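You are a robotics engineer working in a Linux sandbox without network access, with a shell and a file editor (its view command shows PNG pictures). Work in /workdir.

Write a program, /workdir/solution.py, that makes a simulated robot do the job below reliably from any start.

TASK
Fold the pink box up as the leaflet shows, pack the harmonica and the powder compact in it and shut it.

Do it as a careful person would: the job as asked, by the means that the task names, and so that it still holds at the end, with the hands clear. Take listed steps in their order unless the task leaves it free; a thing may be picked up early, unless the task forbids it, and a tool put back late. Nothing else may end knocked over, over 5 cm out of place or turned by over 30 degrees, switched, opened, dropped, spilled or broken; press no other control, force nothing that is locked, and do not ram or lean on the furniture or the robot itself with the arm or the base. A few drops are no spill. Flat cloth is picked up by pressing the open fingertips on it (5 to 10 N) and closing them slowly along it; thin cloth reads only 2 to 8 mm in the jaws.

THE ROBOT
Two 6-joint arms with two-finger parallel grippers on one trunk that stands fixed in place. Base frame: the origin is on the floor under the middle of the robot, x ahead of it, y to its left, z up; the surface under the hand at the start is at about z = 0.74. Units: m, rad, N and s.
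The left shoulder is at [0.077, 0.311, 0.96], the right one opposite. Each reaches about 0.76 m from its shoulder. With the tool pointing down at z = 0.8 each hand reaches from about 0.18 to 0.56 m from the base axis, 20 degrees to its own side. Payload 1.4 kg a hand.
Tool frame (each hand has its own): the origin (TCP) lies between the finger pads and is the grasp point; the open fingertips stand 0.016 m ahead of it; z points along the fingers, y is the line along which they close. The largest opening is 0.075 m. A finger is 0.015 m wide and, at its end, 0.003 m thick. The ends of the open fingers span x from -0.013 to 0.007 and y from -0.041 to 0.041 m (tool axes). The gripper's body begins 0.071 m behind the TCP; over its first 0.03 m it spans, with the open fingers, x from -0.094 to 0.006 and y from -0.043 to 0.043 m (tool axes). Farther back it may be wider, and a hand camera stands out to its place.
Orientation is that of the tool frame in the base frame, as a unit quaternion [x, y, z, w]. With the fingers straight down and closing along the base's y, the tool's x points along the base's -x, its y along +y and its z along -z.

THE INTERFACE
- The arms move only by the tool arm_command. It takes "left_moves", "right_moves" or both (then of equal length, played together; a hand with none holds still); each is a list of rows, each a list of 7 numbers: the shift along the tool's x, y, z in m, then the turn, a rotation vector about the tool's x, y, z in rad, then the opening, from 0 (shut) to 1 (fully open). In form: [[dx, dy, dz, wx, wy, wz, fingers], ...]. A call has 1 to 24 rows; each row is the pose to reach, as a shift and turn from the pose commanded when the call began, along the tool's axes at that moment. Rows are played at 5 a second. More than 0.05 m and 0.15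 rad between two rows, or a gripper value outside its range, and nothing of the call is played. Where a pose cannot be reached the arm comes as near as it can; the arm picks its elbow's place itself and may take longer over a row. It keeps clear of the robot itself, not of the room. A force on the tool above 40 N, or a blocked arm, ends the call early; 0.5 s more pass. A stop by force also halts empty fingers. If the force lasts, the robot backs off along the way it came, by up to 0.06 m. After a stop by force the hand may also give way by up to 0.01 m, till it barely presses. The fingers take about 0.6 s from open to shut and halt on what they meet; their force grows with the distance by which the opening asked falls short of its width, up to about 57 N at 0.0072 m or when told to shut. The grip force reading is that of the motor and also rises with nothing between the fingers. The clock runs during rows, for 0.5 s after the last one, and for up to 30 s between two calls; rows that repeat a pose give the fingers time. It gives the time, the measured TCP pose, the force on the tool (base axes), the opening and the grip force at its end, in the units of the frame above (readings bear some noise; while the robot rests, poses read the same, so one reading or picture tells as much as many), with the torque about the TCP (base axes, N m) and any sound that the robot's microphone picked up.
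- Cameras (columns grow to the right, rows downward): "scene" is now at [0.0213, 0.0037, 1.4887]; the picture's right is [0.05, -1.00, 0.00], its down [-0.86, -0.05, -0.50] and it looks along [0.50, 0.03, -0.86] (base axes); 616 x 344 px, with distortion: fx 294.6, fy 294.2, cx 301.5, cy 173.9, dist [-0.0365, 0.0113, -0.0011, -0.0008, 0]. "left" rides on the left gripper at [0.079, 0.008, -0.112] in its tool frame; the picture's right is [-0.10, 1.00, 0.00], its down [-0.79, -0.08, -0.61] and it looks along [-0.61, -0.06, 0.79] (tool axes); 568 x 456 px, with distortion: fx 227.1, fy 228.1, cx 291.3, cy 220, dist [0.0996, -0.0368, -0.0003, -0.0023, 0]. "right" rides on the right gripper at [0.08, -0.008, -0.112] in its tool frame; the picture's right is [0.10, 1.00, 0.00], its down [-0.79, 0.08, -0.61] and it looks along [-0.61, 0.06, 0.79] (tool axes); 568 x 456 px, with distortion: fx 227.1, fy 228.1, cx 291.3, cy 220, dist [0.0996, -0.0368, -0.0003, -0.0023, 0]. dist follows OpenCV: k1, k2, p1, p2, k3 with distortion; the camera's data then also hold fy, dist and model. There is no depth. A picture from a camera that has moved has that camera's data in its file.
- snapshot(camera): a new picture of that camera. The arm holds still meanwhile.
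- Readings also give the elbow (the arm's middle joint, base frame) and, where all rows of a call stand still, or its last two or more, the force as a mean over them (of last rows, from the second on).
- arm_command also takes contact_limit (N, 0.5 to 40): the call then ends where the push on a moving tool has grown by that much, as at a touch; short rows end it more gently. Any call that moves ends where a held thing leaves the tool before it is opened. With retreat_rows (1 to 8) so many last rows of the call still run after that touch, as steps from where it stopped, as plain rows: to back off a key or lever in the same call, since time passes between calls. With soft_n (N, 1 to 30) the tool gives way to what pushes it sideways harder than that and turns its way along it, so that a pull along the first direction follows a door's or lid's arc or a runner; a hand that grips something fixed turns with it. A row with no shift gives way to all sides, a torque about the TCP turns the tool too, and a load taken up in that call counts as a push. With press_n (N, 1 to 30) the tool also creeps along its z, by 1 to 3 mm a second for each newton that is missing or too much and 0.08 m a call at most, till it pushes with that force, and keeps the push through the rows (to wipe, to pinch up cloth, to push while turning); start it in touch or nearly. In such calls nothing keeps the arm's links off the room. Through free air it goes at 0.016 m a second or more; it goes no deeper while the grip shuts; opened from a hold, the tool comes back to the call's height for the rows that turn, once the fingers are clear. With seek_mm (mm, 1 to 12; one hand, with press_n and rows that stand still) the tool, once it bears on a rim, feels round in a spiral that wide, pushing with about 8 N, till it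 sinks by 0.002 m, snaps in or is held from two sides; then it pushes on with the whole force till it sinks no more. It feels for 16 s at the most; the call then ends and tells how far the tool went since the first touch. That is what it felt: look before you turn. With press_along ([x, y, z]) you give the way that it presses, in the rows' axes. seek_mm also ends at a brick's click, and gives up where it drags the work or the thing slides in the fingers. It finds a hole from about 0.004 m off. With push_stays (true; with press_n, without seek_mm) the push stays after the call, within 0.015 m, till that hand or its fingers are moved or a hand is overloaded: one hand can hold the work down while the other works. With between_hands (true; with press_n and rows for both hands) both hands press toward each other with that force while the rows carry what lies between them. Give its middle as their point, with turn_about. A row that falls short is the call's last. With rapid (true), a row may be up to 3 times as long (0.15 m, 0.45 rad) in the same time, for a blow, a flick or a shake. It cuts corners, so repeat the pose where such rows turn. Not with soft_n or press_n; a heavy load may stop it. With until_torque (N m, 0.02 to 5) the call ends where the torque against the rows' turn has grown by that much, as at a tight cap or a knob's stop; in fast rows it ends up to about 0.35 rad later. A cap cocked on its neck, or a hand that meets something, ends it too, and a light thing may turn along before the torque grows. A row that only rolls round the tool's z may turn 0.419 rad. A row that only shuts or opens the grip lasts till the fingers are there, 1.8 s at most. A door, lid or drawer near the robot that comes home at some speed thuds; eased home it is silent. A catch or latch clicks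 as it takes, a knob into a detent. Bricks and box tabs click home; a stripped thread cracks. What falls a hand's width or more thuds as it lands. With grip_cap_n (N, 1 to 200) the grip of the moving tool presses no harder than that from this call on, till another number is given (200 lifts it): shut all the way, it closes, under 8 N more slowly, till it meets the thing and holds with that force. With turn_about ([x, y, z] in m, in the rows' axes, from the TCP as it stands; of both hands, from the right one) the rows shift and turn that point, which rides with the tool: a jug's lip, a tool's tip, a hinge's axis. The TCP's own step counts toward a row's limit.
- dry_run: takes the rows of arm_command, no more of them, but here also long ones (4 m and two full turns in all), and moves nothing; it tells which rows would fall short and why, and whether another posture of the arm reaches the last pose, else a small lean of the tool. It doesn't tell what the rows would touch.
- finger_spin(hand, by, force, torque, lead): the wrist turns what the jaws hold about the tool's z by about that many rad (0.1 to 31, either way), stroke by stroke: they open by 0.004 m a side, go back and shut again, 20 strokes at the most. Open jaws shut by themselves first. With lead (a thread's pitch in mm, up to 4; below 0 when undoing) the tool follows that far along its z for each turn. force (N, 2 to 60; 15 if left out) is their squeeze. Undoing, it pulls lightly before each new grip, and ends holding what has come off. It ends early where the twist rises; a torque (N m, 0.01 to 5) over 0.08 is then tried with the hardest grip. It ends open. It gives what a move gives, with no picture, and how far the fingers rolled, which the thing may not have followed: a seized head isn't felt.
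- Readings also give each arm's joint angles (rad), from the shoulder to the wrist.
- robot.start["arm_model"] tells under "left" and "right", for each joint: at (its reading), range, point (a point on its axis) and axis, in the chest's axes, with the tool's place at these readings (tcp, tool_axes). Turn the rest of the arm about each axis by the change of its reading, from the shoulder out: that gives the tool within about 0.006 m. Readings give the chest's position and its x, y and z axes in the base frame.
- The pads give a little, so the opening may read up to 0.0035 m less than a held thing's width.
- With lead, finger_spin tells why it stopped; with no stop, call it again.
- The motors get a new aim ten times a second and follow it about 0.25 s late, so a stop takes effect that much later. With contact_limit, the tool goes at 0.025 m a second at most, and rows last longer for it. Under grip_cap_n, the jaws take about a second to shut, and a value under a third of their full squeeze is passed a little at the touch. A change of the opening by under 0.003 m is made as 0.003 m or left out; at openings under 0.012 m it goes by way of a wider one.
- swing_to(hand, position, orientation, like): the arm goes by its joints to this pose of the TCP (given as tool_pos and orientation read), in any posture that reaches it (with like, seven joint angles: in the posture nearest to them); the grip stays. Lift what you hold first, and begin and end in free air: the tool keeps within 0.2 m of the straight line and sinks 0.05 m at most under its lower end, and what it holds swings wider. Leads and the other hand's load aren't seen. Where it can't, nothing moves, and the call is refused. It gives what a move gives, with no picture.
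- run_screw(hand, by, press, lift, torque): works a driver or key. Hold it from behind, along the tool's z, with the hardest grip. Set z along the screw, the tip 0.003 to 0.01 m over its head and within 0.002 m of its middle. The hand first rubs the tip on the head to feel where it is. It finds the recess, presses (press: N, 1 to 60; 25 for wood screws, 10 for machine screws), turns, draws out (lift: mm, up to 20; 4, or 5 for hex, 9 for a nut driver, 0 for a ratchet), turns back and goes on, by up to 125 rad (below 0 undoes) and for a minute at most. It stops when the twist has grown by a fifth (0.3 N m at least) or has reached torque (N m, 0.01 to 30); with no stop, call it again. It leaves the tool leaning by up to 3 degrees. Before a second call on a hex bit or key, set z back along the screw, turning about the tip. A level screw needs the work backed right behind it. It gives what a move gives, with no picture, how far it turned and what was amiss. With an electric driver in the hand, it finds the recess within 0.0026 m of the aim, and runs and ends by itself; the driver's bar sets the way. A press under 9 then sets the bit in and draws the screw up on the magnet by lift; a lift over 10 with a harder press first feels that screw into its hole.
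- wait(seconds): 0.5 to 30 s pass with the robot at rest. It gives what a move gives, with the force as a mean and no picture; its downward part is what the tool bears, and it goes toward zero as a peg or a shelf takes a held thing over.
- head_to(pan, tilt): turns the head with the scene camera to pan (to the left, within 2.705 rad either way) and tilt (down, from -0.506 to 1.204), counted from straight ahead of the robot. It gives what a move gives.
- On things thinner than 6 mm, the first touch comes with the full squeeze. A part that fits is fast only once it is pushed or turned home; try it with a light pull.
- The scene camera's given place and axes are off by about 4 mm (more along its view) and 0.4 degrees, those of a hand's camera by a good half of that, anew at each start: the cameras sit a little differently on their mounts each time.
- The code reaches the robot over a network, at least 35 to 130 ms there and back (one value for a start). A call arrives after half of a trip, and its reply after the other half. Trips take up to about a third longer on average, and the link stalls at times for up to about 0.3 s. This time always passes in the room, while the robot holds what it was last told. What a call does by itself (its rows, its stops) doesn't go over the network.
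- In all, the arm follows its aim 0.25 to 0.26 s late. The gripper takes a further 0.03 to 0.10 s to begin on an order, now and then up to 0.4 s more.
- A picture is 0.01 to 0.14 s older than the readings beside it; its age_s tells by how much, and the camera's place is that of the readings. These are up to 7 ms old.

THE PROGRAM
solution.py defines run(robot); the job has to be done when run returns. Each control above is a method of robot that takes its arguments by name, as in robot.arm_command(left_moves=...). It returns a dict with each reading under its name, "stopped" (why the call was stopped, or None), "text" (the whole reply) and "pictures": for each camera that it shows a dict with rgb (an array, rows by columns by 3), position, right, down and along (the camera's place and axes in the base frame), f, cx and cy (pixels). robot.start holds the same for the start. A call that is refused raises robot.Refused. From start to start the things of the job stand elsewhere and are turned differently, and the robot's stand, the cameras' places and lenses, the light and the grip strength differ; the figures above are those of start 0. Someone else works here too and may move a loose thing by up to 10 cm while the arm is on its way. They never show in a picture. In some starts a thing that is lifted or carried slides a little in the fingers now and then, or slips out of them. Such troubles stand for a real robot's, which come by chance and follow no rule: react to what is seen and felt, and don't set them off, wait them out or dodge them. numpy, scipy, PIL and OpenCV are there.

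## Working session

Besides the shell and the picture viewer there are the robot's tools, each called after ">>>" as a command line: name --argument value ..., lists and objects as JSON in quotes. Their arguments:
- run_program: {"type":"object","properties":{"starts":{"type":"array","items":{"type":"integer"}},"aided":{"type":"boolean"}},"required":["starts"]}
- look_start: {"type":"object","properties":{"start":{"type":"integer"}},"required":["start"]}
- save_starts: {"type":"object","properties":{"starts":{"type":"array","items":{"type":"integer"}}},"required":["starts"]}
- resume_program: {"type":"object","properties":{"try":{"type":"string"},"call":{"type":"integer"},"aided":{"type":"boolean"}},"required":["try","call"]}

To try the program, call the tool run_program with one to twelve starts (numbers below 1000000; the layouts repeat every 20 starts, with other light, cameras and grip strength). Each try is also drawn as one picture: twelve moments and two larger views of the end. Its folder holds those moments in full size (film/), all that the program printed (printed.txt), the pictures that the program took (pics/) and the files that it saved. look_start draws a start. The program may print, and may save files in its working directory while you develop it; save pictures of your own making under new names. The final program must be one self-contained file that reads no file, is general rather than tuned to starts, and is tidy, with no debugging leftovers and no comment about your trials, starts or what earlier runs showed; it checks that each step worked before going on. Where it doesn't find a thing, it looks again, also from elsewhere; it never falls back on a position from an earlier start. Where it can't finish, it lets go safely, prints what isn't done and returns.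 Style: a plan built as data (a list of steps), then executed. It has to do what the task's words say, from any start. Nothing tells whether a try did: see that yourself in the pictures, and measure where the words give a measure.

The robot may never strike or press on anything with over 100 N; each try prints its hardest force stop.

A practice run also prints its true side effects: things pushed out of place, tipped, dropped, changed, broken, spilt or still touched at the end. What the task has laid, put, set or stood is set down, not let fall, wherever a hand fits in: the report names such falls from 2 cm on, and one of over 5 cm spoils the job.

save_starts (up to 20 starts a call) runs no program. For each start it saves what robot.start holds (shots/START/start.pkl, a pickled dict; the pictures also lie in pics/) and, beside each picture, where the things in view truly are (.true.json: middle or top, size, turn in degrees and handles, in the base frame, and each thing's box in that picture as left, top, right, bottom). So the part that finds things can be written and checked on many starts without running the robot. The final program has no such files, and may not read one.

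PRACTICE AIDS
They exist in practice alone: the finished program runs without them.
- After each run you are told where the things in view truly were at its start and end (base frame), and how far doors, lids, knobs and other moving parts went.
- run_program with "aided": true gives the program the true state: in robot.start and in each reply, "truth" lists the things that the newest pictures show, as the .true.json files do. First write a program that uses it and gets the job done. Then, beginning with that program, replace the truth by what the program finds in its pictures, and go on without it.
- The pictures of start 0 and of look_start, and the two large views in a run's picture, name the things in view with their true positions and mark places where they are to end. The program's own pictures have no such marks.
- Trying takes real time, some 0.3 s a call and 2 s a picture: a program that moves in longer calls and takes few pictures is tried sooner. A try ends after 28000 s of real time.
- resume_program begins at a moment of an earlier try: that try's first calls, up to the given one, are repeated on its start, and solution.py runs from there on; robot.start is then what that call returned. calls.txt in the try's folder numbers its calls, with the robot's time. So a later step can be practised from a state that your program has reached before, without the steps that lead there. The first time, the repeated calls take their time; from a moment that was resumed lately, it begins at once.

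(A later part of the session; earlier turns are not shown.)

```bash
cd /workdir; cat src/f_hands.py src/g_job.py
```

```text
# ---------------------------------------------------------------- moving the hands

WIDE = 75.0
TIP = 16.0
# A hand that is commanded farther ahead of its place than this (m) is taken for blocked.
LONGEST_LEAD = 0.1
# How far a hand may fall short of a pose, in mm; a degree counts as 1.7 mm.
WORST_MISS = 30
STAND_FRONT, STAND_TOP = 0.17, 0.88


class Trouble(Exception):
    """A step did not work."""


@dataclass(frozen=True)
class Pose:
    """Where a hand is to be, in box axes and mm: its `point` (tool axes) is at `at` and pushes with `push` (N)."""
    at: tuple
    axes: np.ndarray
    gap: float = WIDE
    point: tuple = (0, 0, TIP)
    push: tuple = (0, 0, 0)

    def but(self, **changes):
        return replace(self, **changes)

    def shifted(self, shift):
        return self.but(at=np.add(self.at, shift), push=(0, 0, 0))

    def toward(self, other, share):
        def mix(a, b):
            return np.multiply(a, 1 - share) + np.multiply(b, share)
        return Pose(mix(self.at, other.at), self.axes @ from_rotvec(share * to_rotvec(self.axes.T @ other.axes)),
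                    mix(self.gap, other.gap), mix(self.point, other.point), mix(self.push, other.push))


def read_pose(reading, hand):
    return Rotation.from_quat(reading[hand + "_orientation"]).as_matrix(), np.array(reading[hand + "_tool_pos"])


def relative_row(origin, command):
    (R, place), (axes, at, gap) = origin, command
    return [*map(float, R.T @ (at - place)), *map(float, to_rotvec(R.T @ axes)), gap / WIDE]


class Hands:
    """Drives the arms, making up for their flaws, their softness and their joints' friction.

    The robot counts rows from the pose last commanded, which is kept as a hand's `aim`."""

    def __init__(self, robot, belief):
        self.robot, self.belief, self.arms = robot, belief, belief.arms
        self.reading, self.clicks = robot.start, 0
        self.aim = {hand: read_pose(self.reading, hand) for hand in HANDS}
        self.goal, self.load, self.way, self.trim = {}, {}, {}, {}
        self.opening = {hand: min(WIDE, self.gap(hand)) for hand in HANDS}
        self.parking = {hand: arm.solve_afresh(np.diag([-1.0, 1, -1]), np.array([0.3, SIDE[hand] * 0.36, 0.99]))[0]
                        for hand, arm in self.arms.items()}
        for hand in HANDS:
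            self.give_up_goal(hand)

    def call(self, control, **arguments):
        """Calls one of the robot's controls and counts the clicks that were heard meanwhile."""
        reply = getattr(self.robot, control)(**arguments)
        self.clicks += "".join(re.findall("heard:.*", reply["text"])).count("click")
        return reply

    def give_up_goal(self, hand):
        self.goal[hand] = self.joints(hand)
        self.load[hand], self.way[hand], self.trim[hand] = np.zeros((3, 6))

    def joints(self, hand):
        return np.array(self.reading[hand + "_joint angles"])[JOINTS]

    def gap(self, hand):
        return self.reading[hand + "_finger_gap"] * 1000

    def pose(self, hand, point=(0, 0, TIP), q=None):
        """The pose that a hand has, or has at the joint readings q."""
        R, place = self.arms[hand].pose(self.joints(hand) if q is None else q, self.belief.flaw(hand))
        B, centre = self.belief.box()
        return Pose(B.T @ ((place - centre) * 1000 + R @ point), B.T @ R, self.opening[hand], point)

    def solve(self, hand, pose, seed=None):
        """Joint readings for a pose, the joint torques of its push, and the miss in mm."""
        B, centre = self.belief.box()
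        R, arm, flaw = B @ pose.axes, self.arms[hand], self.belief.flaw(hand)
        lever = R @ pose.point / 1000
        place = centre + B @ pose.at / 1000 - lever
        q, miss = arm.solve_afresh(R, place, flaw) if seed is None else arm.solve(R, place, seed, flaw)
        force = B @ pose.push
        return q, arm.chain(q)[2].T @ np.r_[force, np.cross(lever, force)], miss * 1000

    def strain(self, hand, pose):
        """How far (mm) a hand falls short of a pose that lies a little farther out, and how near its joints' ends are."""
        B, centre = self.belief.box()
        arm = self.arms[hand]
        out = unit((pose.at + B.T @ (centre - arm.points[0]) * 1000) * (1, 1, 0))
        q, _, miss = self.solve(hand, pose.shifted(10 * out))
        return miss + 20 * max(0.2 - np.minimum(q - arm.low, arm.high - q).min(), 0)

    def command(self, hand):
        """The pose to command so that a hand reaches its goal and pushes with its load; it keeps off the stand."""
        arm, goal = self.arms[hand], self.goal[hand]
        lead = self.load[hand] / STIFFNESS + FRICTION_LAG * self.way[hand] + self.trim[hand]
        lead = lead * LONGEST_LEAD / max(np.linalg.norm(arm.pose(goal + lead)[1] - arm.pose(goal)[1]), LONGEST_LEAD)
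        axes, place = arm.pose(np.clip(goal + lead, arm.low + 0.01, arm.high - 0.01))
        half = self.opening[hand] / 2 + 25
        corners = place + np.array([(0, half, -51), (0, -half, -51), (98, 0, -122)]) @ axes.T / 1000
        place[0] += STAND_FRONT - corners[corners[:, 2] < STAND_TOP, 0].min(initial=STAND_FRONT)
        return axes, place, self.opening[hand]

    def play(self, paths, **options):
        """Runs, for one hand or both, a path of (joint readings, joint torques, opening in mm)."""
        queue = [{} for _ in max(paths.values(), key=len)]
        for hand, path in paths.items():
            for commands, (q, load, gap) in zip(queue, path + path[-1:] * len(queue)):
                self.way[hand] = np.clip(self.way[hand] + (q - self.goal[hand]) / 0.002, -1, 1)
                self.goal[hand], self.load[hand], self.opening[hand] = q, load, float(np.clip(gap, 0, WIDE))
                commands[hand] = self.command(hand)
        self.send(queue, **options)

    def next_rows(self, queue):
        """Takes as much from a queue of commands as one call holds, cut into rows that are short enough."""
        last, rows = self.aim, []
        while queue and len(rows) < 24:
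            ways = {hand: (to_rotvec(last[hand][0].T @ axes), at - last[hand][1], gap)
                    for hand, (axes, at, gap) in queue[0].items()}
            count = 1 + int(max(max(np.linalg.norm(twist) / 0.143, np.linalg.norm(shift) / 0.047)
                                for twist, shift, _ in ways.values()))
            last = {hand: (last[hand][0] @ from_rotvec(twist / count), last[hand][1] + shift / count, gap)
                    for hand, (twist, shift, gap) in ways.items()}
            rows.append(last)
            if count == 1:
                queue.pop(0)
        return rows

    def send(self, queue, **options):
        """Commands a queue of {hand: (axes, place, opening)}. A stop makes both arms aim at where they are."""
        while queue:
            rows, before = self.next_rows(queue), self.reading
            moving = list(rows[0])
            self.reading = self.call("arm_command", **options, **{
                hand + "_moves": [relative_row(self.aim[hand], row[hand]) for row in rows] for hand in moving})
            self.aim.update({hand: rows[-1][hand][:2] for hand in moving})
            stopped = self.reading["stopped"]
            if not stopped and "out of reach" not in self.reading["text"]:
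                continue
            halted = HANDS if stopped else moving
            self.aim.update({hand: read_pose(before, hand) for hand in halted})
            for hand in moving:
                self.aim_afresh(hand)
            if not stopped or "left the tool" not in stopped:
                for hand in halted:
                    self.give_up_goal(hand)
                raise Trouble(f"the {moving[0]} arm was stopped: {stopped or 'a pose is out of reach'}")
            for hand in HANDS:
                if hand not in moving and self.load[hand].any():
                    self.send([{hand: self.command(hand)}])
            row = re.search(r"row (\d+)", stopped)
            queue = rows[min(int(row[1]) if row else 0, len(rows) - 1):] + queue

    def aim_afresh(self, hand):
        """Commands outright the pose that a hand has, as a stop leaves its aim unknown."""
        self.aim[hand] = read_pose(self.reading, hand)
        with suppress(self.robot.Refused):
            self.reading = self.call("swing_to", hand=hand, position=self.reading[hand + "_tool_pos"],
                                     orientation=self.reading[hand + "_orientation"],
                                     like=self.reading[hand + "_joint angles"])

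    def reach(self, hand, pose, seed=None):
        q, load, miss = self.solve(hand, pose, seed)
        if miss > WORST_MISS:
            raise Trouble(f"a pose is out of the {hand} arm's reach")
        return q, load

    def path(self, hand, poses, mm, degrees):
        """Straight from pose to pose, by at most so many mm and degrees a row."""
        q, load, path = self.goal[hand], self.load[hand], []
        last = self.pose(hand, poses[0].point, q).but(push=poses[0].push)
        for pose in poses:
            count = 1 + int(max(np.linalg.norm(np.subtract(pose.at, last.at)) / mm, abs(pose.gap - last.gap) / 20,
                                np.degrees(np.linalg.norm(to_rotvec(last.axes.T @ pose.axes))) / degrees,
                                abs(self.solve(hand, pose.but(at=last.at, axes=last.axes), q)[1] - load).max() / 2))
            before, first = load, not path
            for share in np.arange(1, count + 1) / count:
                between = last.toward(pose, share)
                q, load = self.reach(hand, between, q)
                load = before + (load - before) * share if first else load
                path.append((q, load, between.gap))
            last = pose
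        return path

    def move(self, hand, *poses, mm=25, degrees=7, rest=0, **options):
        """Goes through the poses and rests for so many rows."""
        path = self.path(hand, poses, mm, degrees)
        self.play({hand: path + path[-1:] * rest}, **options)

    def move_both(self, poses, mm):
        self.play({hand: self.path(hand, [pose], mm[hand], 7) for hand, pose in poses.items()})

    def swing(self, hand, q, gap):
        """Goes by the joints, through free air."""
        count = 2 + int(abs(q - self.goal[hand]).max() / 0.11)
        self.trim[hand] = self.trim[hand] / 2
        self.play({hand: [(step, np.zeros(6), gap) for step in np.linspace(self.goal[hand], q, count + 1)[1:]]})

    def travel(self, hand, pose):
        self.swing(hand, self.reach(hand, pose)[0], pose.gap)

    def learn_trim(self, hand):
        """After a slow move through free air, lets the next moves make up for what this one missed."""
        self.trim[hand] = self.trim[hand] + 0.5 * np.clip(self.goal[hand] - self.joints(hand), -0.01, 0.01)

    def park(self, hand):
        if abs(self.parking[hand] - self.goal[hand]).max() > 0.05:
            self.swing(hand, self.parking[hand], self.opening[hand])

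# ---------------------------------------------------------------- looking

U, V = np.eye(3)[:2]
# Poses from which a left hand looks at the flat blank: its shift from the blank's middle (m),
# its lean away from the arm's foot and to its left, and its roll (degrees).
SURVEY = [((0.0, 0.09, 0.14), 0, 0, 0), ((0.07, 0.02, 0.07), 35, 0, 55), ((-0.03, 0.03, 0.07), 0, -30, 50),
          ((0.0, 0.0, 0.05), 0, 0, -10), ((0.03, 0.10, 0.07), 10, 25, -40), ((0.0, 0.06, 0.06), -5, -15, -70)]


def leaning(direction, degrees):
    """Points down, leant by so many degrees toward a level direction."""
    return np.sin(np.radians(degrees)) * unit(direction) - np.cos(np.radians(degrees)) * UP


class Job:
    """The robot, what it believes, and its ways to look."""

    def __init__(self, robot):
        self.robot = robot
        self.belief = Belief(robot.start)
        self.hands = Hands(robot, self.belief)
        self.hold = self.work_place = self.sight = self.taken = None

    def snap(self, camera):
        """Takes a picture. The last sight is kept as (camera, view, the arm's joint readings)."""
        view = View(self.hands.call("snapshot", camera=camera)["pictures"][camera])
        self.sight = (camera, view, None if camera == "scene" else self.hands.joints(camera))
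        return view

    def viewpoint(self):
        return self.belief.camera(*self.sight, self.belief.mean)

    def look(self, camera, widest=10):
        """Updates the belief from a new picture. False if the picture does not fit it."""
        self.snap(camera)
        return self.belief.see(*self.sight, widest)

    def check(self, camera):
        """Looks at a box that may have slid a little; from the head, if a hand's camera makes nothing of it."""
        self.belief.loosen(PART["box"], (0.008, 0.008, 0.05))
        if not (self.look(camera, 16) or self.look("scene", 10)):
            raise Trouble("the box is not where it was")

    def expect(self, name, angle, sigma=3):
        self.belief.reset(FOLD[name], angle, sigma)

    def shows(self, name, rival):
        """Whether the last picture bears out the believed fold of a crease, as against a rival angle."""
        return self.belief.evidence(*self.sight, {name: rival}) > -0.2

    def angle(self, name):
        return self.belief.mean[FOLD[name]]

    def on_table(self, at, axes, **more):
        """A hand's pose from a place (m) and axes in the base frame."""
        B, centre = self.belief.box()
        return Pose(B.T @ (at - centre) * 1000, B.T @ axes, **more)


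def way_to(job, goal):
    """The shift (box axes, mm) and the turn (rad) that take the box to (x, y, yaw)."""
    B, centre = job.belief.box()
    return B.T @ (np.r_[goal[:2], TABLE] - centre) * 1000, (goal[2] - job.belief.mean[2] + np.pi) % (2 * np.pi) - np.pi


def is_at(job, goal, mm=7, radians=0.06):
    shift, twist = way_to(job, goal)
    return np.linalg.norm(shift) < mm and abs(twist) < radians


def head_views(job):
    """Pictures of the table from the head, turned anew for each, with the arms out of the way."""
    for hand in HANDS:
        job.hands.park(hand)
    for pan, tilt in ((0, 1.1), (0.35, 1.0), (-0.35, 1.0)):
        if not np.allclose(job.hands.reading["head pan, tilt"], (pan, tilt), atol=0.02):
            job.hands.reading = job.hands.call("head_to", pan=pan, tilt=tilt)
        yield job.snap("scene")


def find_box(job):
    if not any(job.belief.search_box(view) and job.belief.see(*job.sight, 6) for view in head_views(job)):
        raise Trouble("the box is not to be seen")


def calibrate(job, hand):
    """Learns an arm's flaws and its camera's mount by looking at the flat blank from several sides."""
    side, views, good = SIDE[hand], [], 0
    before = job.belief.mean.copy(), job.belief.cov.copy()
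    for shift, out, across, roll in SURVEY:
        at = np.r_[np.clip(job.belief.box()[1][:2], (0.33, -0.03), (0.37, 0.03)), TABLE] + np.multiply(shift, (1, side, 1))
        ahead = unit((at - job.belief.arms[hand].points[0]) * (1, 1, 0))
        left = np.cross(UP, ahead)
        z = np.tan(np.radians(out)) * ahead + side * np.tan(np.radians(across)) * left - UP
        axes = frame(z, left) @ turn(UP, side * np.radians(roll))
        job.hands.travel(hand, job.on_table(at, axes))
        good += job.look(hand, 32 if good < 2 else 16)
        views.append(job.sight[1])
    job.belief.see_fingertips(hand, views)
    job.hands.park(hand)
    learnt = job.belief.mean.copy(), job.belief.cov.copy()
    job.belief.loosen(PART["box"], FIRST_SIGMA[PART["box"]])
    still = job.look("scene", 10) and is_at(job, learnt[0][PART["box"]], 4, 0.02)
    job.belief.mean, job.belief.cov = learnt if still and good >= 4 else before
    if not still or good < 4:
        raise Trouble(f"the {hand} camera does not see the blank lie still")
```

```bash
cd /workdir; cat src/h_fold.py src/k_plan.py
```

```text
# ---------------------------------------------------------------- folding

FINGER = 3.0
BITE = 13.0


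def crease_keeps(bend):
    """The angle to which a crease springs back from its sharpest bend."""
    return max(0.0, 0.57 * (bend - 12.5))


def touch_down(job, hand, pose, above=12):
    """Lowers a hand gently onto its place and then builds up the pose's push."""
    job.hands.move(hand, pose.shifted(above * UP), mm=14)
    job.hands.learn_trim(hand)
    job.hands.move(hand, pose.shifted(-UP), pose, mm=4)


def carried(pose, shift, twist):
    """A pose that goes along as the box is shifted and turned."""
    return pose.but(at=turn(UP, twist) @ pose.at + shift, axes=turn(UP, twist) @ pose.axes)


ON_INNER_WALL = Pose((-10, -170, CARD), frame(leaning(V, 24), V), 0)
ON_FRONT_WALL = ON_INNER_WALL.but(at=(-10, -124, CARD))
ON_LID = Pose((35, 255, CARD), frame(-UP, V), 0)


DRAG_GRIPS = {"left": ON_LID.but(at=(25, 165, CARD)), "right": ON_FRONT_WALL.but(at=(-40, -120, CARD))}


def drag_once(job):
    """Slides the blank with each hand's fingertips pressed on one of its ends, the harder the farther that end goes."""
    hands = job.hands
    for hand, grip in DRAG_GRIPS.items():
        hands.travel(hand, grip.shifted(80 * UP))
    job.check("scene")
    shift, twist = way_to(job, job.work_place)
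    ways = {hand: carried(grip, shift, twist).at - grip.at for hand, grip in DRAG_GRIPS.items()}
    lengths = {hand: np.linalg.norm(way) + 1 for hand, way in ways.items()}
    longest, pushes = max(lengths.values()), {}
    for hand, grip in DRAG_GRIPS.items():
        press = 2 + 11 * lengths[hand] / longest
        touch_down(job, hand, grip.but(push=-press * UP))
        pushes[hand] = press * (0.5 * ways[hand] / lengths[hand] - UP)
    count = 1 + int(longest / 24)
    for share in np.minimum(np.arange(1, count + 5) / count, 1):
        goals = {hand: carried(grip, share * shift, share * twist).but(push=pushes[hand]) for hand, grip in DRAG_GRIPS.items()}
        hands.move_both(goals, {hand: length / count / 4.5 for hand, length in lengths.items()})
        lags = {hand: (goal.at - hands.pose(hand).at) * (1, 1, 0) for hand, goal in goals.items()}
        if share == 1 and max(map(np.linalg.norm, lags.values())) < 5:
            break
        pushes = {hand: pushes[hand] + 0.1 * lags[hand] for hand in HANDS}
    for lift in (0, 60):
        hands.move_both({hand: hands.pose(hand).shifted(lift * UP) for hand in HANDS}, dict.fromkeys(HANDS, 20))
    job.belief.reset(PART["box"], job.work_place, (0.01, 0.01, 0.06))
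    if not job.look("scene", 10):
        find_box(job)


def drag(job):
    for _ in range(4):
        if not is_at(job, job.work_place, 10, 0.07):
            drag_once(job)
    if not is_at(job, job.work_place, 18, 0.12):
        raise Trouble("the box does not slide to where it can be worked on")


class Crease:
    """The crease of a panel whose parent lies flat, as a hand that closes its jaws along `jaws` works it."""

    def __init__(self, name, along, jaws):
        (u, v), (du, dv) = PANELS[name][1:3]
        self.name, self.out, self.jaws = name, np.array([du, dv, 0.0]), np.array(jaws, float)
        self.hinge = np.array([u, along, CARD / 2] if du else [along, v, CARD / 2])
        self.width = max(np.dot(corner - self.hinge[:2], (du, dv)) for corner in PANELS[name][3][0])
        self.outer = np.sign(np.dot(self.jaws, self.out))

    def axes(self, tilt):
        return frame(leaning(self.out, tilt), self.jaws)

    def on_outside(self, angle, radius):
        """A point on the panel's outer face when it stands at this angle."""
        return self.hinge + radius * leaning(self.out, 90 + angle) + CARD / 2 * leaning(self.out, angle)

    def hover(self, angle=0):
        """Open jaws over the panel, from where the hand's camera sees it."""
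        return self.astride(-3, WIDE, 12).shifted((45 + 0.6 * angle) * UP)

    def astride(self, tilt, gap, inset, press=0.0):
        """The inner fingertip presses on the card, so far inside the crease."""
        return Pose(self.hinge - inset * self.out + CARD / 2 * UP, self.axes(tilt), gap,
                    (0, -self.outer * (gap / 2 + FINGER), TIP), -press * UP)

    def by_edge(self, angle, press=0.0, gap=None):
        """The panel's edge lies a little way up the outer pad; the inner fingertip lies on its face."""
        slant = np.radians(min(angle, 90))
        if gap is None:
            gap = min(WIDE, BITE / np.tan(slant) + CARD / np.sin(slant))
        return Pose(self.on_outside(angle, self.width), self.axes(max(angle - 90, 0)), gap,
                    (0, self.outer * gap / 2, TIP - BITE), -press * UP)

    def on_face(self, angle, tilt, gap, press):
        """The outer fingertip presses on the outer face of a panel that is bent over."""
        return Pose(self.on_outside(angle, self.width - BITE), self.axes(tilt), gap,
                    (0, self.outer * gap / 2, TIP), press * leaning(-self.out, 0.5 * (180 - angle)))


def pry_up(job, hand, crease, tilt=23, press=27):
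    """Pins the card with one fingertip, grips the lying panel's edge with the other pad and tilts the hand.

    Each stroke starts from what the crease kept of the last. True once two have held."""
    hands, gap, level, strokes = job.hands, 67.5, -3, 0
    inset = gap + FINGER - crease.width
    tilted = crease.astride(tilt, gap - 6, inset - 3, press)
    for _ in range(5):
        touch_down(job, hand, crease.astride(level, WIDE, inset, press))
        hands.move(hand, crease.astride(level, gap, inset, press).but(gap=gap - 9), rest=3, grip_cap_n=18)
        if hands.reading[hand + "_grip_force"] < 3 and not strokes:
            hands.move(hand, crease.astride(level, WIDE, inset), crease.astride(level, WIDE, inset).shifted(12 * UP))
            level = max(level - 2.5, -8)
            continue
        hands.move(hand, tilted.but(gap=gap - 20), degrees=6)
        strokes += hands.reading[hand + "_grip_force"] > 3
        hands.move(hand, tilted.but(gap=WIDE, push=-12 * UP), rest=1)
        hands.move(hand, crease.astride(tilt, WIDE, inset), crease.astride(tilt / 2, WIDE, inset).shifted(12 * UP))
        if strokes == 2:
            break
    hands.move(hand, crease.hover(), grip_cap_n=200)
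    job.expect(crease.name, 7 * strokes, 3)
    return strokes == 2


def pinch_up(job, hand, crease, top):
    """Shuts the jaws on a raised panel, which stands it up, and bends it on to `top`. True if they hold it."""
    angle = job.angle(crease.name)
    touch_down(job, hand, crease.by_edge(angle, gap=WIDE).shifted(8 * crease.out), above=25)
    poses = [crease.by_edge(a, 6) for a in (angle, 30, 40, 50, 65, 90, top) if a >= angle]
    job.hands.move(hand, *[pose.but(gap=max(pose.gap - 5, 0)) for pose in poses], mm=6, degrees=5, rest=1)
    return job.hands.gap(hand) > 0.8


# How a bent panel is pressed down: its angle, the hand's tilt, the jaws' gap and the push.
PRESS_SIDE = ((136, 44, 0, 19.5), (141, 42, 14, 22), (149, 20, 26, 24.5), (157, 4, 28, 26))
PRESS_WING = ((130, 38, 0, 8), (139, 34, 14, 9), (156, 16, 26, 10), (176, 2, 28, 18))
PRESS_FLAP = ((134, 40, 0, 4), (134, 36, 14, 3))


def press_flat(job, hand, crease, pressing):
    """Bends a raised panel over, presses it down and lets it rise again slowly."""
    if not pinch_up(job, hand, crease, pressing[0][0] - 4):
        job.hands.move(hand, job.hands.pose(hand).but(gap=WIDE), crease.hover(90))
        job.expect(crease.name, 10, 10)
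        return
    bend = pressing[-1][0]
    kept = crease_keeps(bend) + 5
    job.expect(crease.name, kept)
    for name in CREASES:
        if PANELS[name][0] == crease.name:
            job.expect(name, -17)
    for row in pressing:
        job.hands.move(hand, crease.on_face(*row), mm=6, degrees=4, rest=1)
    last = crease.on_face(kept - 16, 0, 28, 0)
    job.hands.move(hand, *[crease.on_face(a, 0, 28, 0) for a in np.linspace(bend - 12, kept - 16, 5)], mm=10)
    job.hands.move(hand, last.shifted(35 * UP), crease.hover(kept))


def fold_lying(job, hand, crease, pressing):
    """Folds a panel that lies on the table: pries it up, then presses it flat so that it stays upright."""
    job.hands.travel(hand, crease.hover(100))
    job.hands.move(hand, crease.hover(job.angle(crease.name)))
    job.check(hand)
    raised = False
    for _ in range(7):
        if job.angle(crease.name) > 45 and job.shows(crease.name, 10):
            return
        if raised:
            press_flat(job, hand, crease, pressing)
        raised = not raised and pry_up(job, hand, crease)
        job.check(hand)
    raise Trouble(f"the {crease.name} panel does not stay up")


def lift_edge(job, hand, crease):
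    """Pries the inner wall up a little, so that a finger gets under its edge. The rim takes half of the bend."""
    job.hands.travel(hand, crease.hover().shifted(70 * UP))
    job.hands.move(hand, crease.hover())
    job.check(hand)
    if not pry_up(job, hand, crease, 38, 24):
        raise Trouble("the inner wall does not come off the table")
    job.expect(crease.name, 20, 5)


def on_panel(angles, name, spot, pointing, face, gap=0.0, press=0.0):
    """Fingertips at a spot of a panel, pointing along it, with the tool's y out of its inner (1) or outer (-1) face."""
    R, t = panel_poses(angles)[name]
    return Pose(R @ (*spot, CARD / 2) + t, R @ frame((*pointing, 0), face * UP), gap, push=-press * UP)


def back_off(pose, mm):
    return pose.shifted(-mm * pose.axes[:, 2])


def pin(job, hand, pose):
    """Holds the card down on the table with the shut fingertips."""
    job.hands.travel(hand, pose.shifted(110 * UP))
    touch_down(job, hand, pose.but(push=-22 * UP))


def fold_ear(job, hand, name, face, slant):
    """Pinches an ear from above and twists it well past its place."""
    side, (u, v), (_, dv), _ = PANELS[name]
    s, stands, splay, top = np.sign(u), job.angle(side), job.angle(name), 163

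    def grip(ear, wall=88, gap=0.0):
        return on_panel({**job.belief.angles(), side: wall, name: ear}, name, (s * 123, v + dv * 38), (-s, dv * slant), face, gap)

    def around(ear):
        return grip(ear, gap=45).but(at=grip(ear, stands).at)

    job.hands.travel(hand, around(splay / 2).shifted(85 * UP))
    job.hands.move(hand, around(splay / 2).shifted(40 * UP))
    job.check(hand)
    job.hands.move(hand, around(splay / 2), mm=14)
    job.hands.move(hand, grip(0), mm=4, rest=1)
    job.hands.move(hand, *[grip(ear) for ear in np.linspace(0, top, 7)[1:]], rest=1)
    held = job.hands.gap(hand) > 0.8
    kept = crease_keeps(top)
    job.hands.move(hand, grip(110), grip(kept), around(kept), around(kept).shifted(85 * UP), mm=14)
    if not held:
        raise Trouble(f"the {name} slipped from the jaws")
    job.expect(name, kept)
    job.check(hand)


def flatten_ear(job, hand, name):
    """Sweeps a back ear round with one finger and squeezes it against its side wall, so that it stays square."""
    side, (u, v), _, _ = PANELS[name]
    s, height = np.sign(u), 36
    root = s * (81.5 + height / np.tan(np.radians(job.angle(side))))

    def finger(inward, behind, gap, push=(0, 0)):
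        return Pose((root - s * inward, v + behind, height), frame(leaning(-V, 14), U), gap, (0, -s * gap / 2, TIP),
                    (-s * push[0], push[1], push[1]))

    job.hands.travel(hand, finger(-32, 44, 0).shifted(90 * UP))
    job.hands.move(hand, finger(-32, 44, 0).shifted(45 * UP))
    job.check(hand)
    job.hands.move(hand, finger(-32, 44, 0), finger(-8, 44, 0), finger(10, 42, 0, (1.7, -1)), finger(32, 30, 0, (0.5, -2)),
                   finger(34, 26, 66, (0, -2.3)), finger(33, 0, 62, (0, -2.5)), finger(25, -26, 52, (0, -1.5)), mm=10)
    shut = finger(0, -28, 0).but(at=(s * 80, v - 28, height))
    job.hands.move(hand, shut, mm=4, rest=2)
    held = job.hands.gap(hand) > 4
    job.hands.move(hand, finger(16, -28, 18), finger(38, -12, 41), finger(40, 12, 48), finger(40, 12, 60).shifted(40 * UP),
                   finger(40, -40, 60).shifted(40 * UP), finger(40, -40, 60), mm=12)
    job.hands.move(hand, finger(50, -40, 44, (2, 0)), mm=4, rest=1)
    job.hands.move(hand, finger(40, -40, 66), finger(40, -40, 66).shifted(70 * UP), mm=12)
    if not held:
        raise Trouble(f"the {name} slipped from the finger")
    job.expect(name, crease_keeps(175))
    job.expect(side, 87)
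    job.check(hand)


def side_grip(job, wall, gap=0.0, press=0.0):
    return on_panel({**job.belief.angles(), "side+": wall}, "side+", (122, 30), (-1, -0.85), -1, gap, press)


def hold_side(job, hand):
    """Pinches the far side wall, as it leans, and presses the box onto the table."""
    around = side_grip(job, 87, 70)
    job.hands.travel(hand, around.shifted(90 * UP))
    job.hands.move(hand, around.shifted(40 * UP))
    job.check(hand)
    job.hands.move(hand, around, mm=14)
    job.hands.move(hand, side_grip(job, 87), rest=2)
    if job.hands.gap(hand) < 0.8:
        raise Trouble("the jaws missed the side wall")
    job.hands.move(hand, side_grip(job, 90.5, 0, 16))


def let_go(job, hand):
    """Takes a hand's push off, opens jaws that hold card, lifts the hand clear and parks it."""
    pose = job.hands.pose(hand)
    rise = (125 - pose.at[2]) * UP
    if rise[2] > 10:
        holding = job.hands.gap(hand) > pose.gap + 0.8
        free = pose.but(gap=job.hands.gap(hand) + 32) if holding else pose
        job.hands.move(hand, pose, free, rest=1, grip_cap_n=200)
        job.hands.move(hand, free.shifted(0.6 * rise), free.shifted(rise + 30 * SIDE[hand] * V))
    job.hands.park(hand)


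ALONG_FRONT = -38


def raise_front(job, hand):
    """Pinches the pried inner wall and carries the front wall up by it, with little bend between the two."""
    def grip(front, bend, gap=0.0):
        angles = {**job.belief.angles(), "front": front, "rim": 0.15 * bend, "inner": 0.85 * bend}
        return on_panel(angles, "inner", (ALONG_FRONT, -200 + BITE), (0, 1), 1, gap)

    def under_edge(front, bend, gap):
        pose = grip(front, bend)
        return Pose(back_off(pose, BITE).at, slanted, gap, (0, -gap / 2 - CARD / 2, TIP - BITE - 2))

    slanted = frame(leaning(V, 42), V)
    outside = Pose((ALONG_FRONT, -210, 2), slanted, 40, (0, -20, TIP))
    job.hands.travel(hand, outside.shifted(110 * UP))
    job.hands.move(hand, outside.shifted(50 * UP))
    job.check(hand)
    touch_down(job, hand, outside)
    job.hands.move(hand, outside.shifted(19 * V), under_edge(1, 24, 30), under_edge(5, 32, 12), grip(10, 38), mm=6, rest=1)
    job.hands.move(hand, *[grip(front, 40 - 0.25 * front) for front in (24, 38, 52, 66, 78)], mm=10, rest=1)
    held = job.hands.gap(hand) > 0.8
    job.hands.move(hand, grip(60, 20), grip(40, 20), grip(40, 20, 36), back_off(grip(40, 20, 36), 35), mm=12)
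    if not held:
        raise Trouble("the jaws missed the inner wall")


def on_inner_wall(front, rim, inner, reach, tilt, gap, ahead, down):
    """The leading fingertip on the inner wall's outer face, `reach` beyond its crease, pushing ahead and down."""
    R, t = panel_poses({**dict.fromkeys(CREASES, 0), "front": front, "rim": rim, "inner": inner})["inner"]
    return Pose(R @ (ALONG_FRONT, -142.5 - reach, 0) + t, frame(leaning(V, tilt), V), gap,
                (0, gap / 2 + FINGER / 2, TIP), ahead * V - down * UP)


# The inner wall is pushed close to its crease, so that the narrow rim bends first.
ROLL = [(50, 3, 26, 14, 45, 50, 1.5, 0), (65, 3, 29, 13, 45, 50, 2, 0), (80, 4, 32, 12, 45, 44, 2.5, 0.5),
        (90, 8, 40, 12, 48, 36, 7, 4.5), (90, 22, 45, 13, 48, 30, 7, 8), (90, 48, 45, 14, 36, 25, 4.5, 10),
        (90, 72, 45, 16, 24, 23, 4, 10), (90, 90, 47, 20, 10, 23, 4, 8), (90, 90, 56, 32, 2, 26, 3, 5),
        (90, 90, 62, 45, 0, 30, 3, 4), (90, 90, 65, 56, 0, 32, 3, 3)]


def roll_in(job, hand):
    """Pushes the front wall upright, rolls the inner wall in over the ears and squeezes it home."""
    start = on_inner_wall(34, 2, 22, 14, 45, 50, 0, 0)
    job.hands.move(hand, start.shifted((0, -55, 45)), start.shifted((0, -35, 0)), start.shifted((0, -8, 0)), mm=14)
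    for row in ROLL:
        pose = on_inner_wall(*row)
        job.hands.move(hand, pose, mm=8)
        if row is ROLL[7]:
            job.hands.move(OTHER[hand], side_grip(job, 88.7, 0, 16))
    home = astride_front(12)
    job.hands.move(hand, pose.but(push=(0, 0, 0)), home.but(gap=8), home, mm=4, rest=3)
    bear_down(job, hand)


def astride_front(height, gap=0.0):
    return Pose((ALONG_FRONT, -73, height), frame(-UP, V), gap)


def bear_down(job, hand):
    """Bears down on the pinched double wall as the jaws open: their drag takes the inner wall's tabs into the floor."""
    if not 6 < job.hands.gap(hand) < 12:
        raise Trouble("the inner wall does not lie against the front wall")
    for name, angle in (("front", 90), ("rim", 88), ("inner", 92)):
        job.expect(name, angle, 0.5)
    job.hands.move(hand, astride_front(4).but(push=-17 * UP), mm=3, rest=2)
    job.hands.move(hand, astride_front(4, 36), rest=2)
    job.hands.move(hand, astride_front(85, 44))


def seat_tabs(job, hand):
    """Pinches the double wall again, till both tabs have been heard to click."""
    for _ in range(4):
        if job.hands.clicks < 2:
            job.hands.move(OTHER[hand], side_grip(job, 88.7, 0, 16))
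            job.hands.travel(hand, astride_front(85, 50))
            job.check(hand)
            job.hands.move(hand, astride_front(20, 44), astride_front(20), mm=14, rest=3)
            bear_down(job, hand)
    if job.hands.clicks < 2:
        raise Trouble("the tabs do not click home")


# ---------------------------------------------------------------- the plan

@dataclass(frozen=True, eq=False)
class Step:
    """A function with its arguments, and the step by which the other hand holds the box meanwhile."""
    goal: str
    work: object
    arguments: tuple = ()
    hold: object = None


PIN_INNER = Step("pin the inner wall", pin, ("right", ON_INNER_WALL))
PIN_FRONT = Step("pin the front wall", pin, ("right", ON_FRONT_WALL))
PIN_LID = Step("pin the lid", pin, ("left", ON_LID))
HOLD_SIDE = Step("hold the far side", hold_side, ("left",))
HOLD_FRONT = Step("hold the front wall", hold_front, ("right",))

PLAN = [
    Step("find the box", find_box),
    Step("calibrate the left arm", calibrate, ("left",)),
    Step("calibrate the right arm", calibrate, ("right",)),
    Step("make room for the blank", make_room, ((0.370, 0.002, 23), (0, 0.5, -100))),
    Step("slide the blank into reach", drag),
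    Step("fold the near side up", fold_lying, ("left", Crease("side-", 40, U), PRESS_SIDE), PIN_INNER),
    Step("fold the far side up", fold_lying, ("left", Crease("side+", 45, U), PRESS_SIDE), PIN_INNER),
    Step("lift the inner wall's edge", lift_edge, ("right", Crease("inner", -20, V))),
    Step("fold the far front ear in", fold_ear, ("right", "front ear+", 1, -0.25), PIN_LID),
    Step("fold the near front ear in", fold_ear, ("right", "front ear-", 1, -0.2), PIN_LID),
    Step("fold the near back ear in", flatten_ear, ("left", "back ear-"), PIN_FRONT),
    Step("fold the far back ear in", flatten_ear, ("left", "back ear+"), PIN_FRONT),
    Step("fold the front wall up", raise_front, ("right",), HOLD_SIDE),
    Step("roll the inner wall in", roll_in, ("right",), HOLD_SIDE),
    Step("press the tabs home", seat_tabs, ("right",), HOLD_SIDE),
    Step("make room for the lid", make_room, ((0.372, -0.09, -5), (0, 0.77, 0))),
    Step("fold the near wing", fold_lying, ("left", Crease("wing-", 226, U), PRESS_WING), HOLD_FRONT),
    Step("fold the far wing", fold_lying, ("left", Crease("wing+", 226, U), PRESS_WING), HOLD_FRONT),
    Step("fold the flap", fold_lying, ("left", Crease("flap", -40, V), PRESS_FLAP), HOLD_FRONT),
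    Step("raise the back wall and the lid", raise_lid, ("left",), HOLD_FRONT),
    Step("pack the harmonica", pack, (HARMONICA,)),
    Step("pack the powder compact", pack, (COMPACT,)),
    Step("tip the lid over", tip_lid, ("left",), HOLD_FRONT),
    Step("shut the lid", shut_lid, ("left",), HOLD_FRONT),
]
ATTEMPTS = 3


def free_hands(job):
    """Lays down what is held and takes both hands off the box, the working one first."""
    put_back(job)
    holder = job.hold.arguments[0] if job.hold else "left"
    job.hold = None
    for hand in (OTHER[holder], holder):
        let_go(job, hand)


def carry_out(job, step):
    """Takes the hold that a step asks for, unless the other hand has it already, and does the step."""
    if step.hold is not job.hold or step.hold is None:
        free_hands(job)
        if step.hold:
            step.hold.work(job, *step.hold.arguments)
            job.hold = step.hold
    step.work(job, *step.arguments)


def take_stock(job):
    """After trouble: frees the hands, finds the box anew and brings a blank that has strayed back to its place."""
    free_hands(job)
    find_box(job)
    if job.work_place is not None and job.angle("front") < 45 and not is_at(job, job.work_place, 25, 0.12):
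        drag(job)


def achieve(job, step):
    for attempt in range(ATTEMPTS):
        try:
            if attempt:
                take_stock(job)
            carry_out(job, step)
            return True
        except (Trouble, job.robot.Refused) as trouble:
            print(f"Trouble while trying to {step.goal}: {trouble}")
    return False


def withdraw(job):
    for _ in range(ATTEMPTS):
        try:
            return free_hands(job)
        except (Trouble, job.robot.Refused) as trouble:
            print(f"Trouble while letting go: {trouble}")


def run(robot):
    job, steps = Job(robot), list(PLAN)
    while steps and achieve(job, steps[0]):
        steps.pop(0)
    withdraw(job)
    print("Not done: " + "; ".join(step.goal for step in steps) if steps else "The box is folded, packed and shut.")
```

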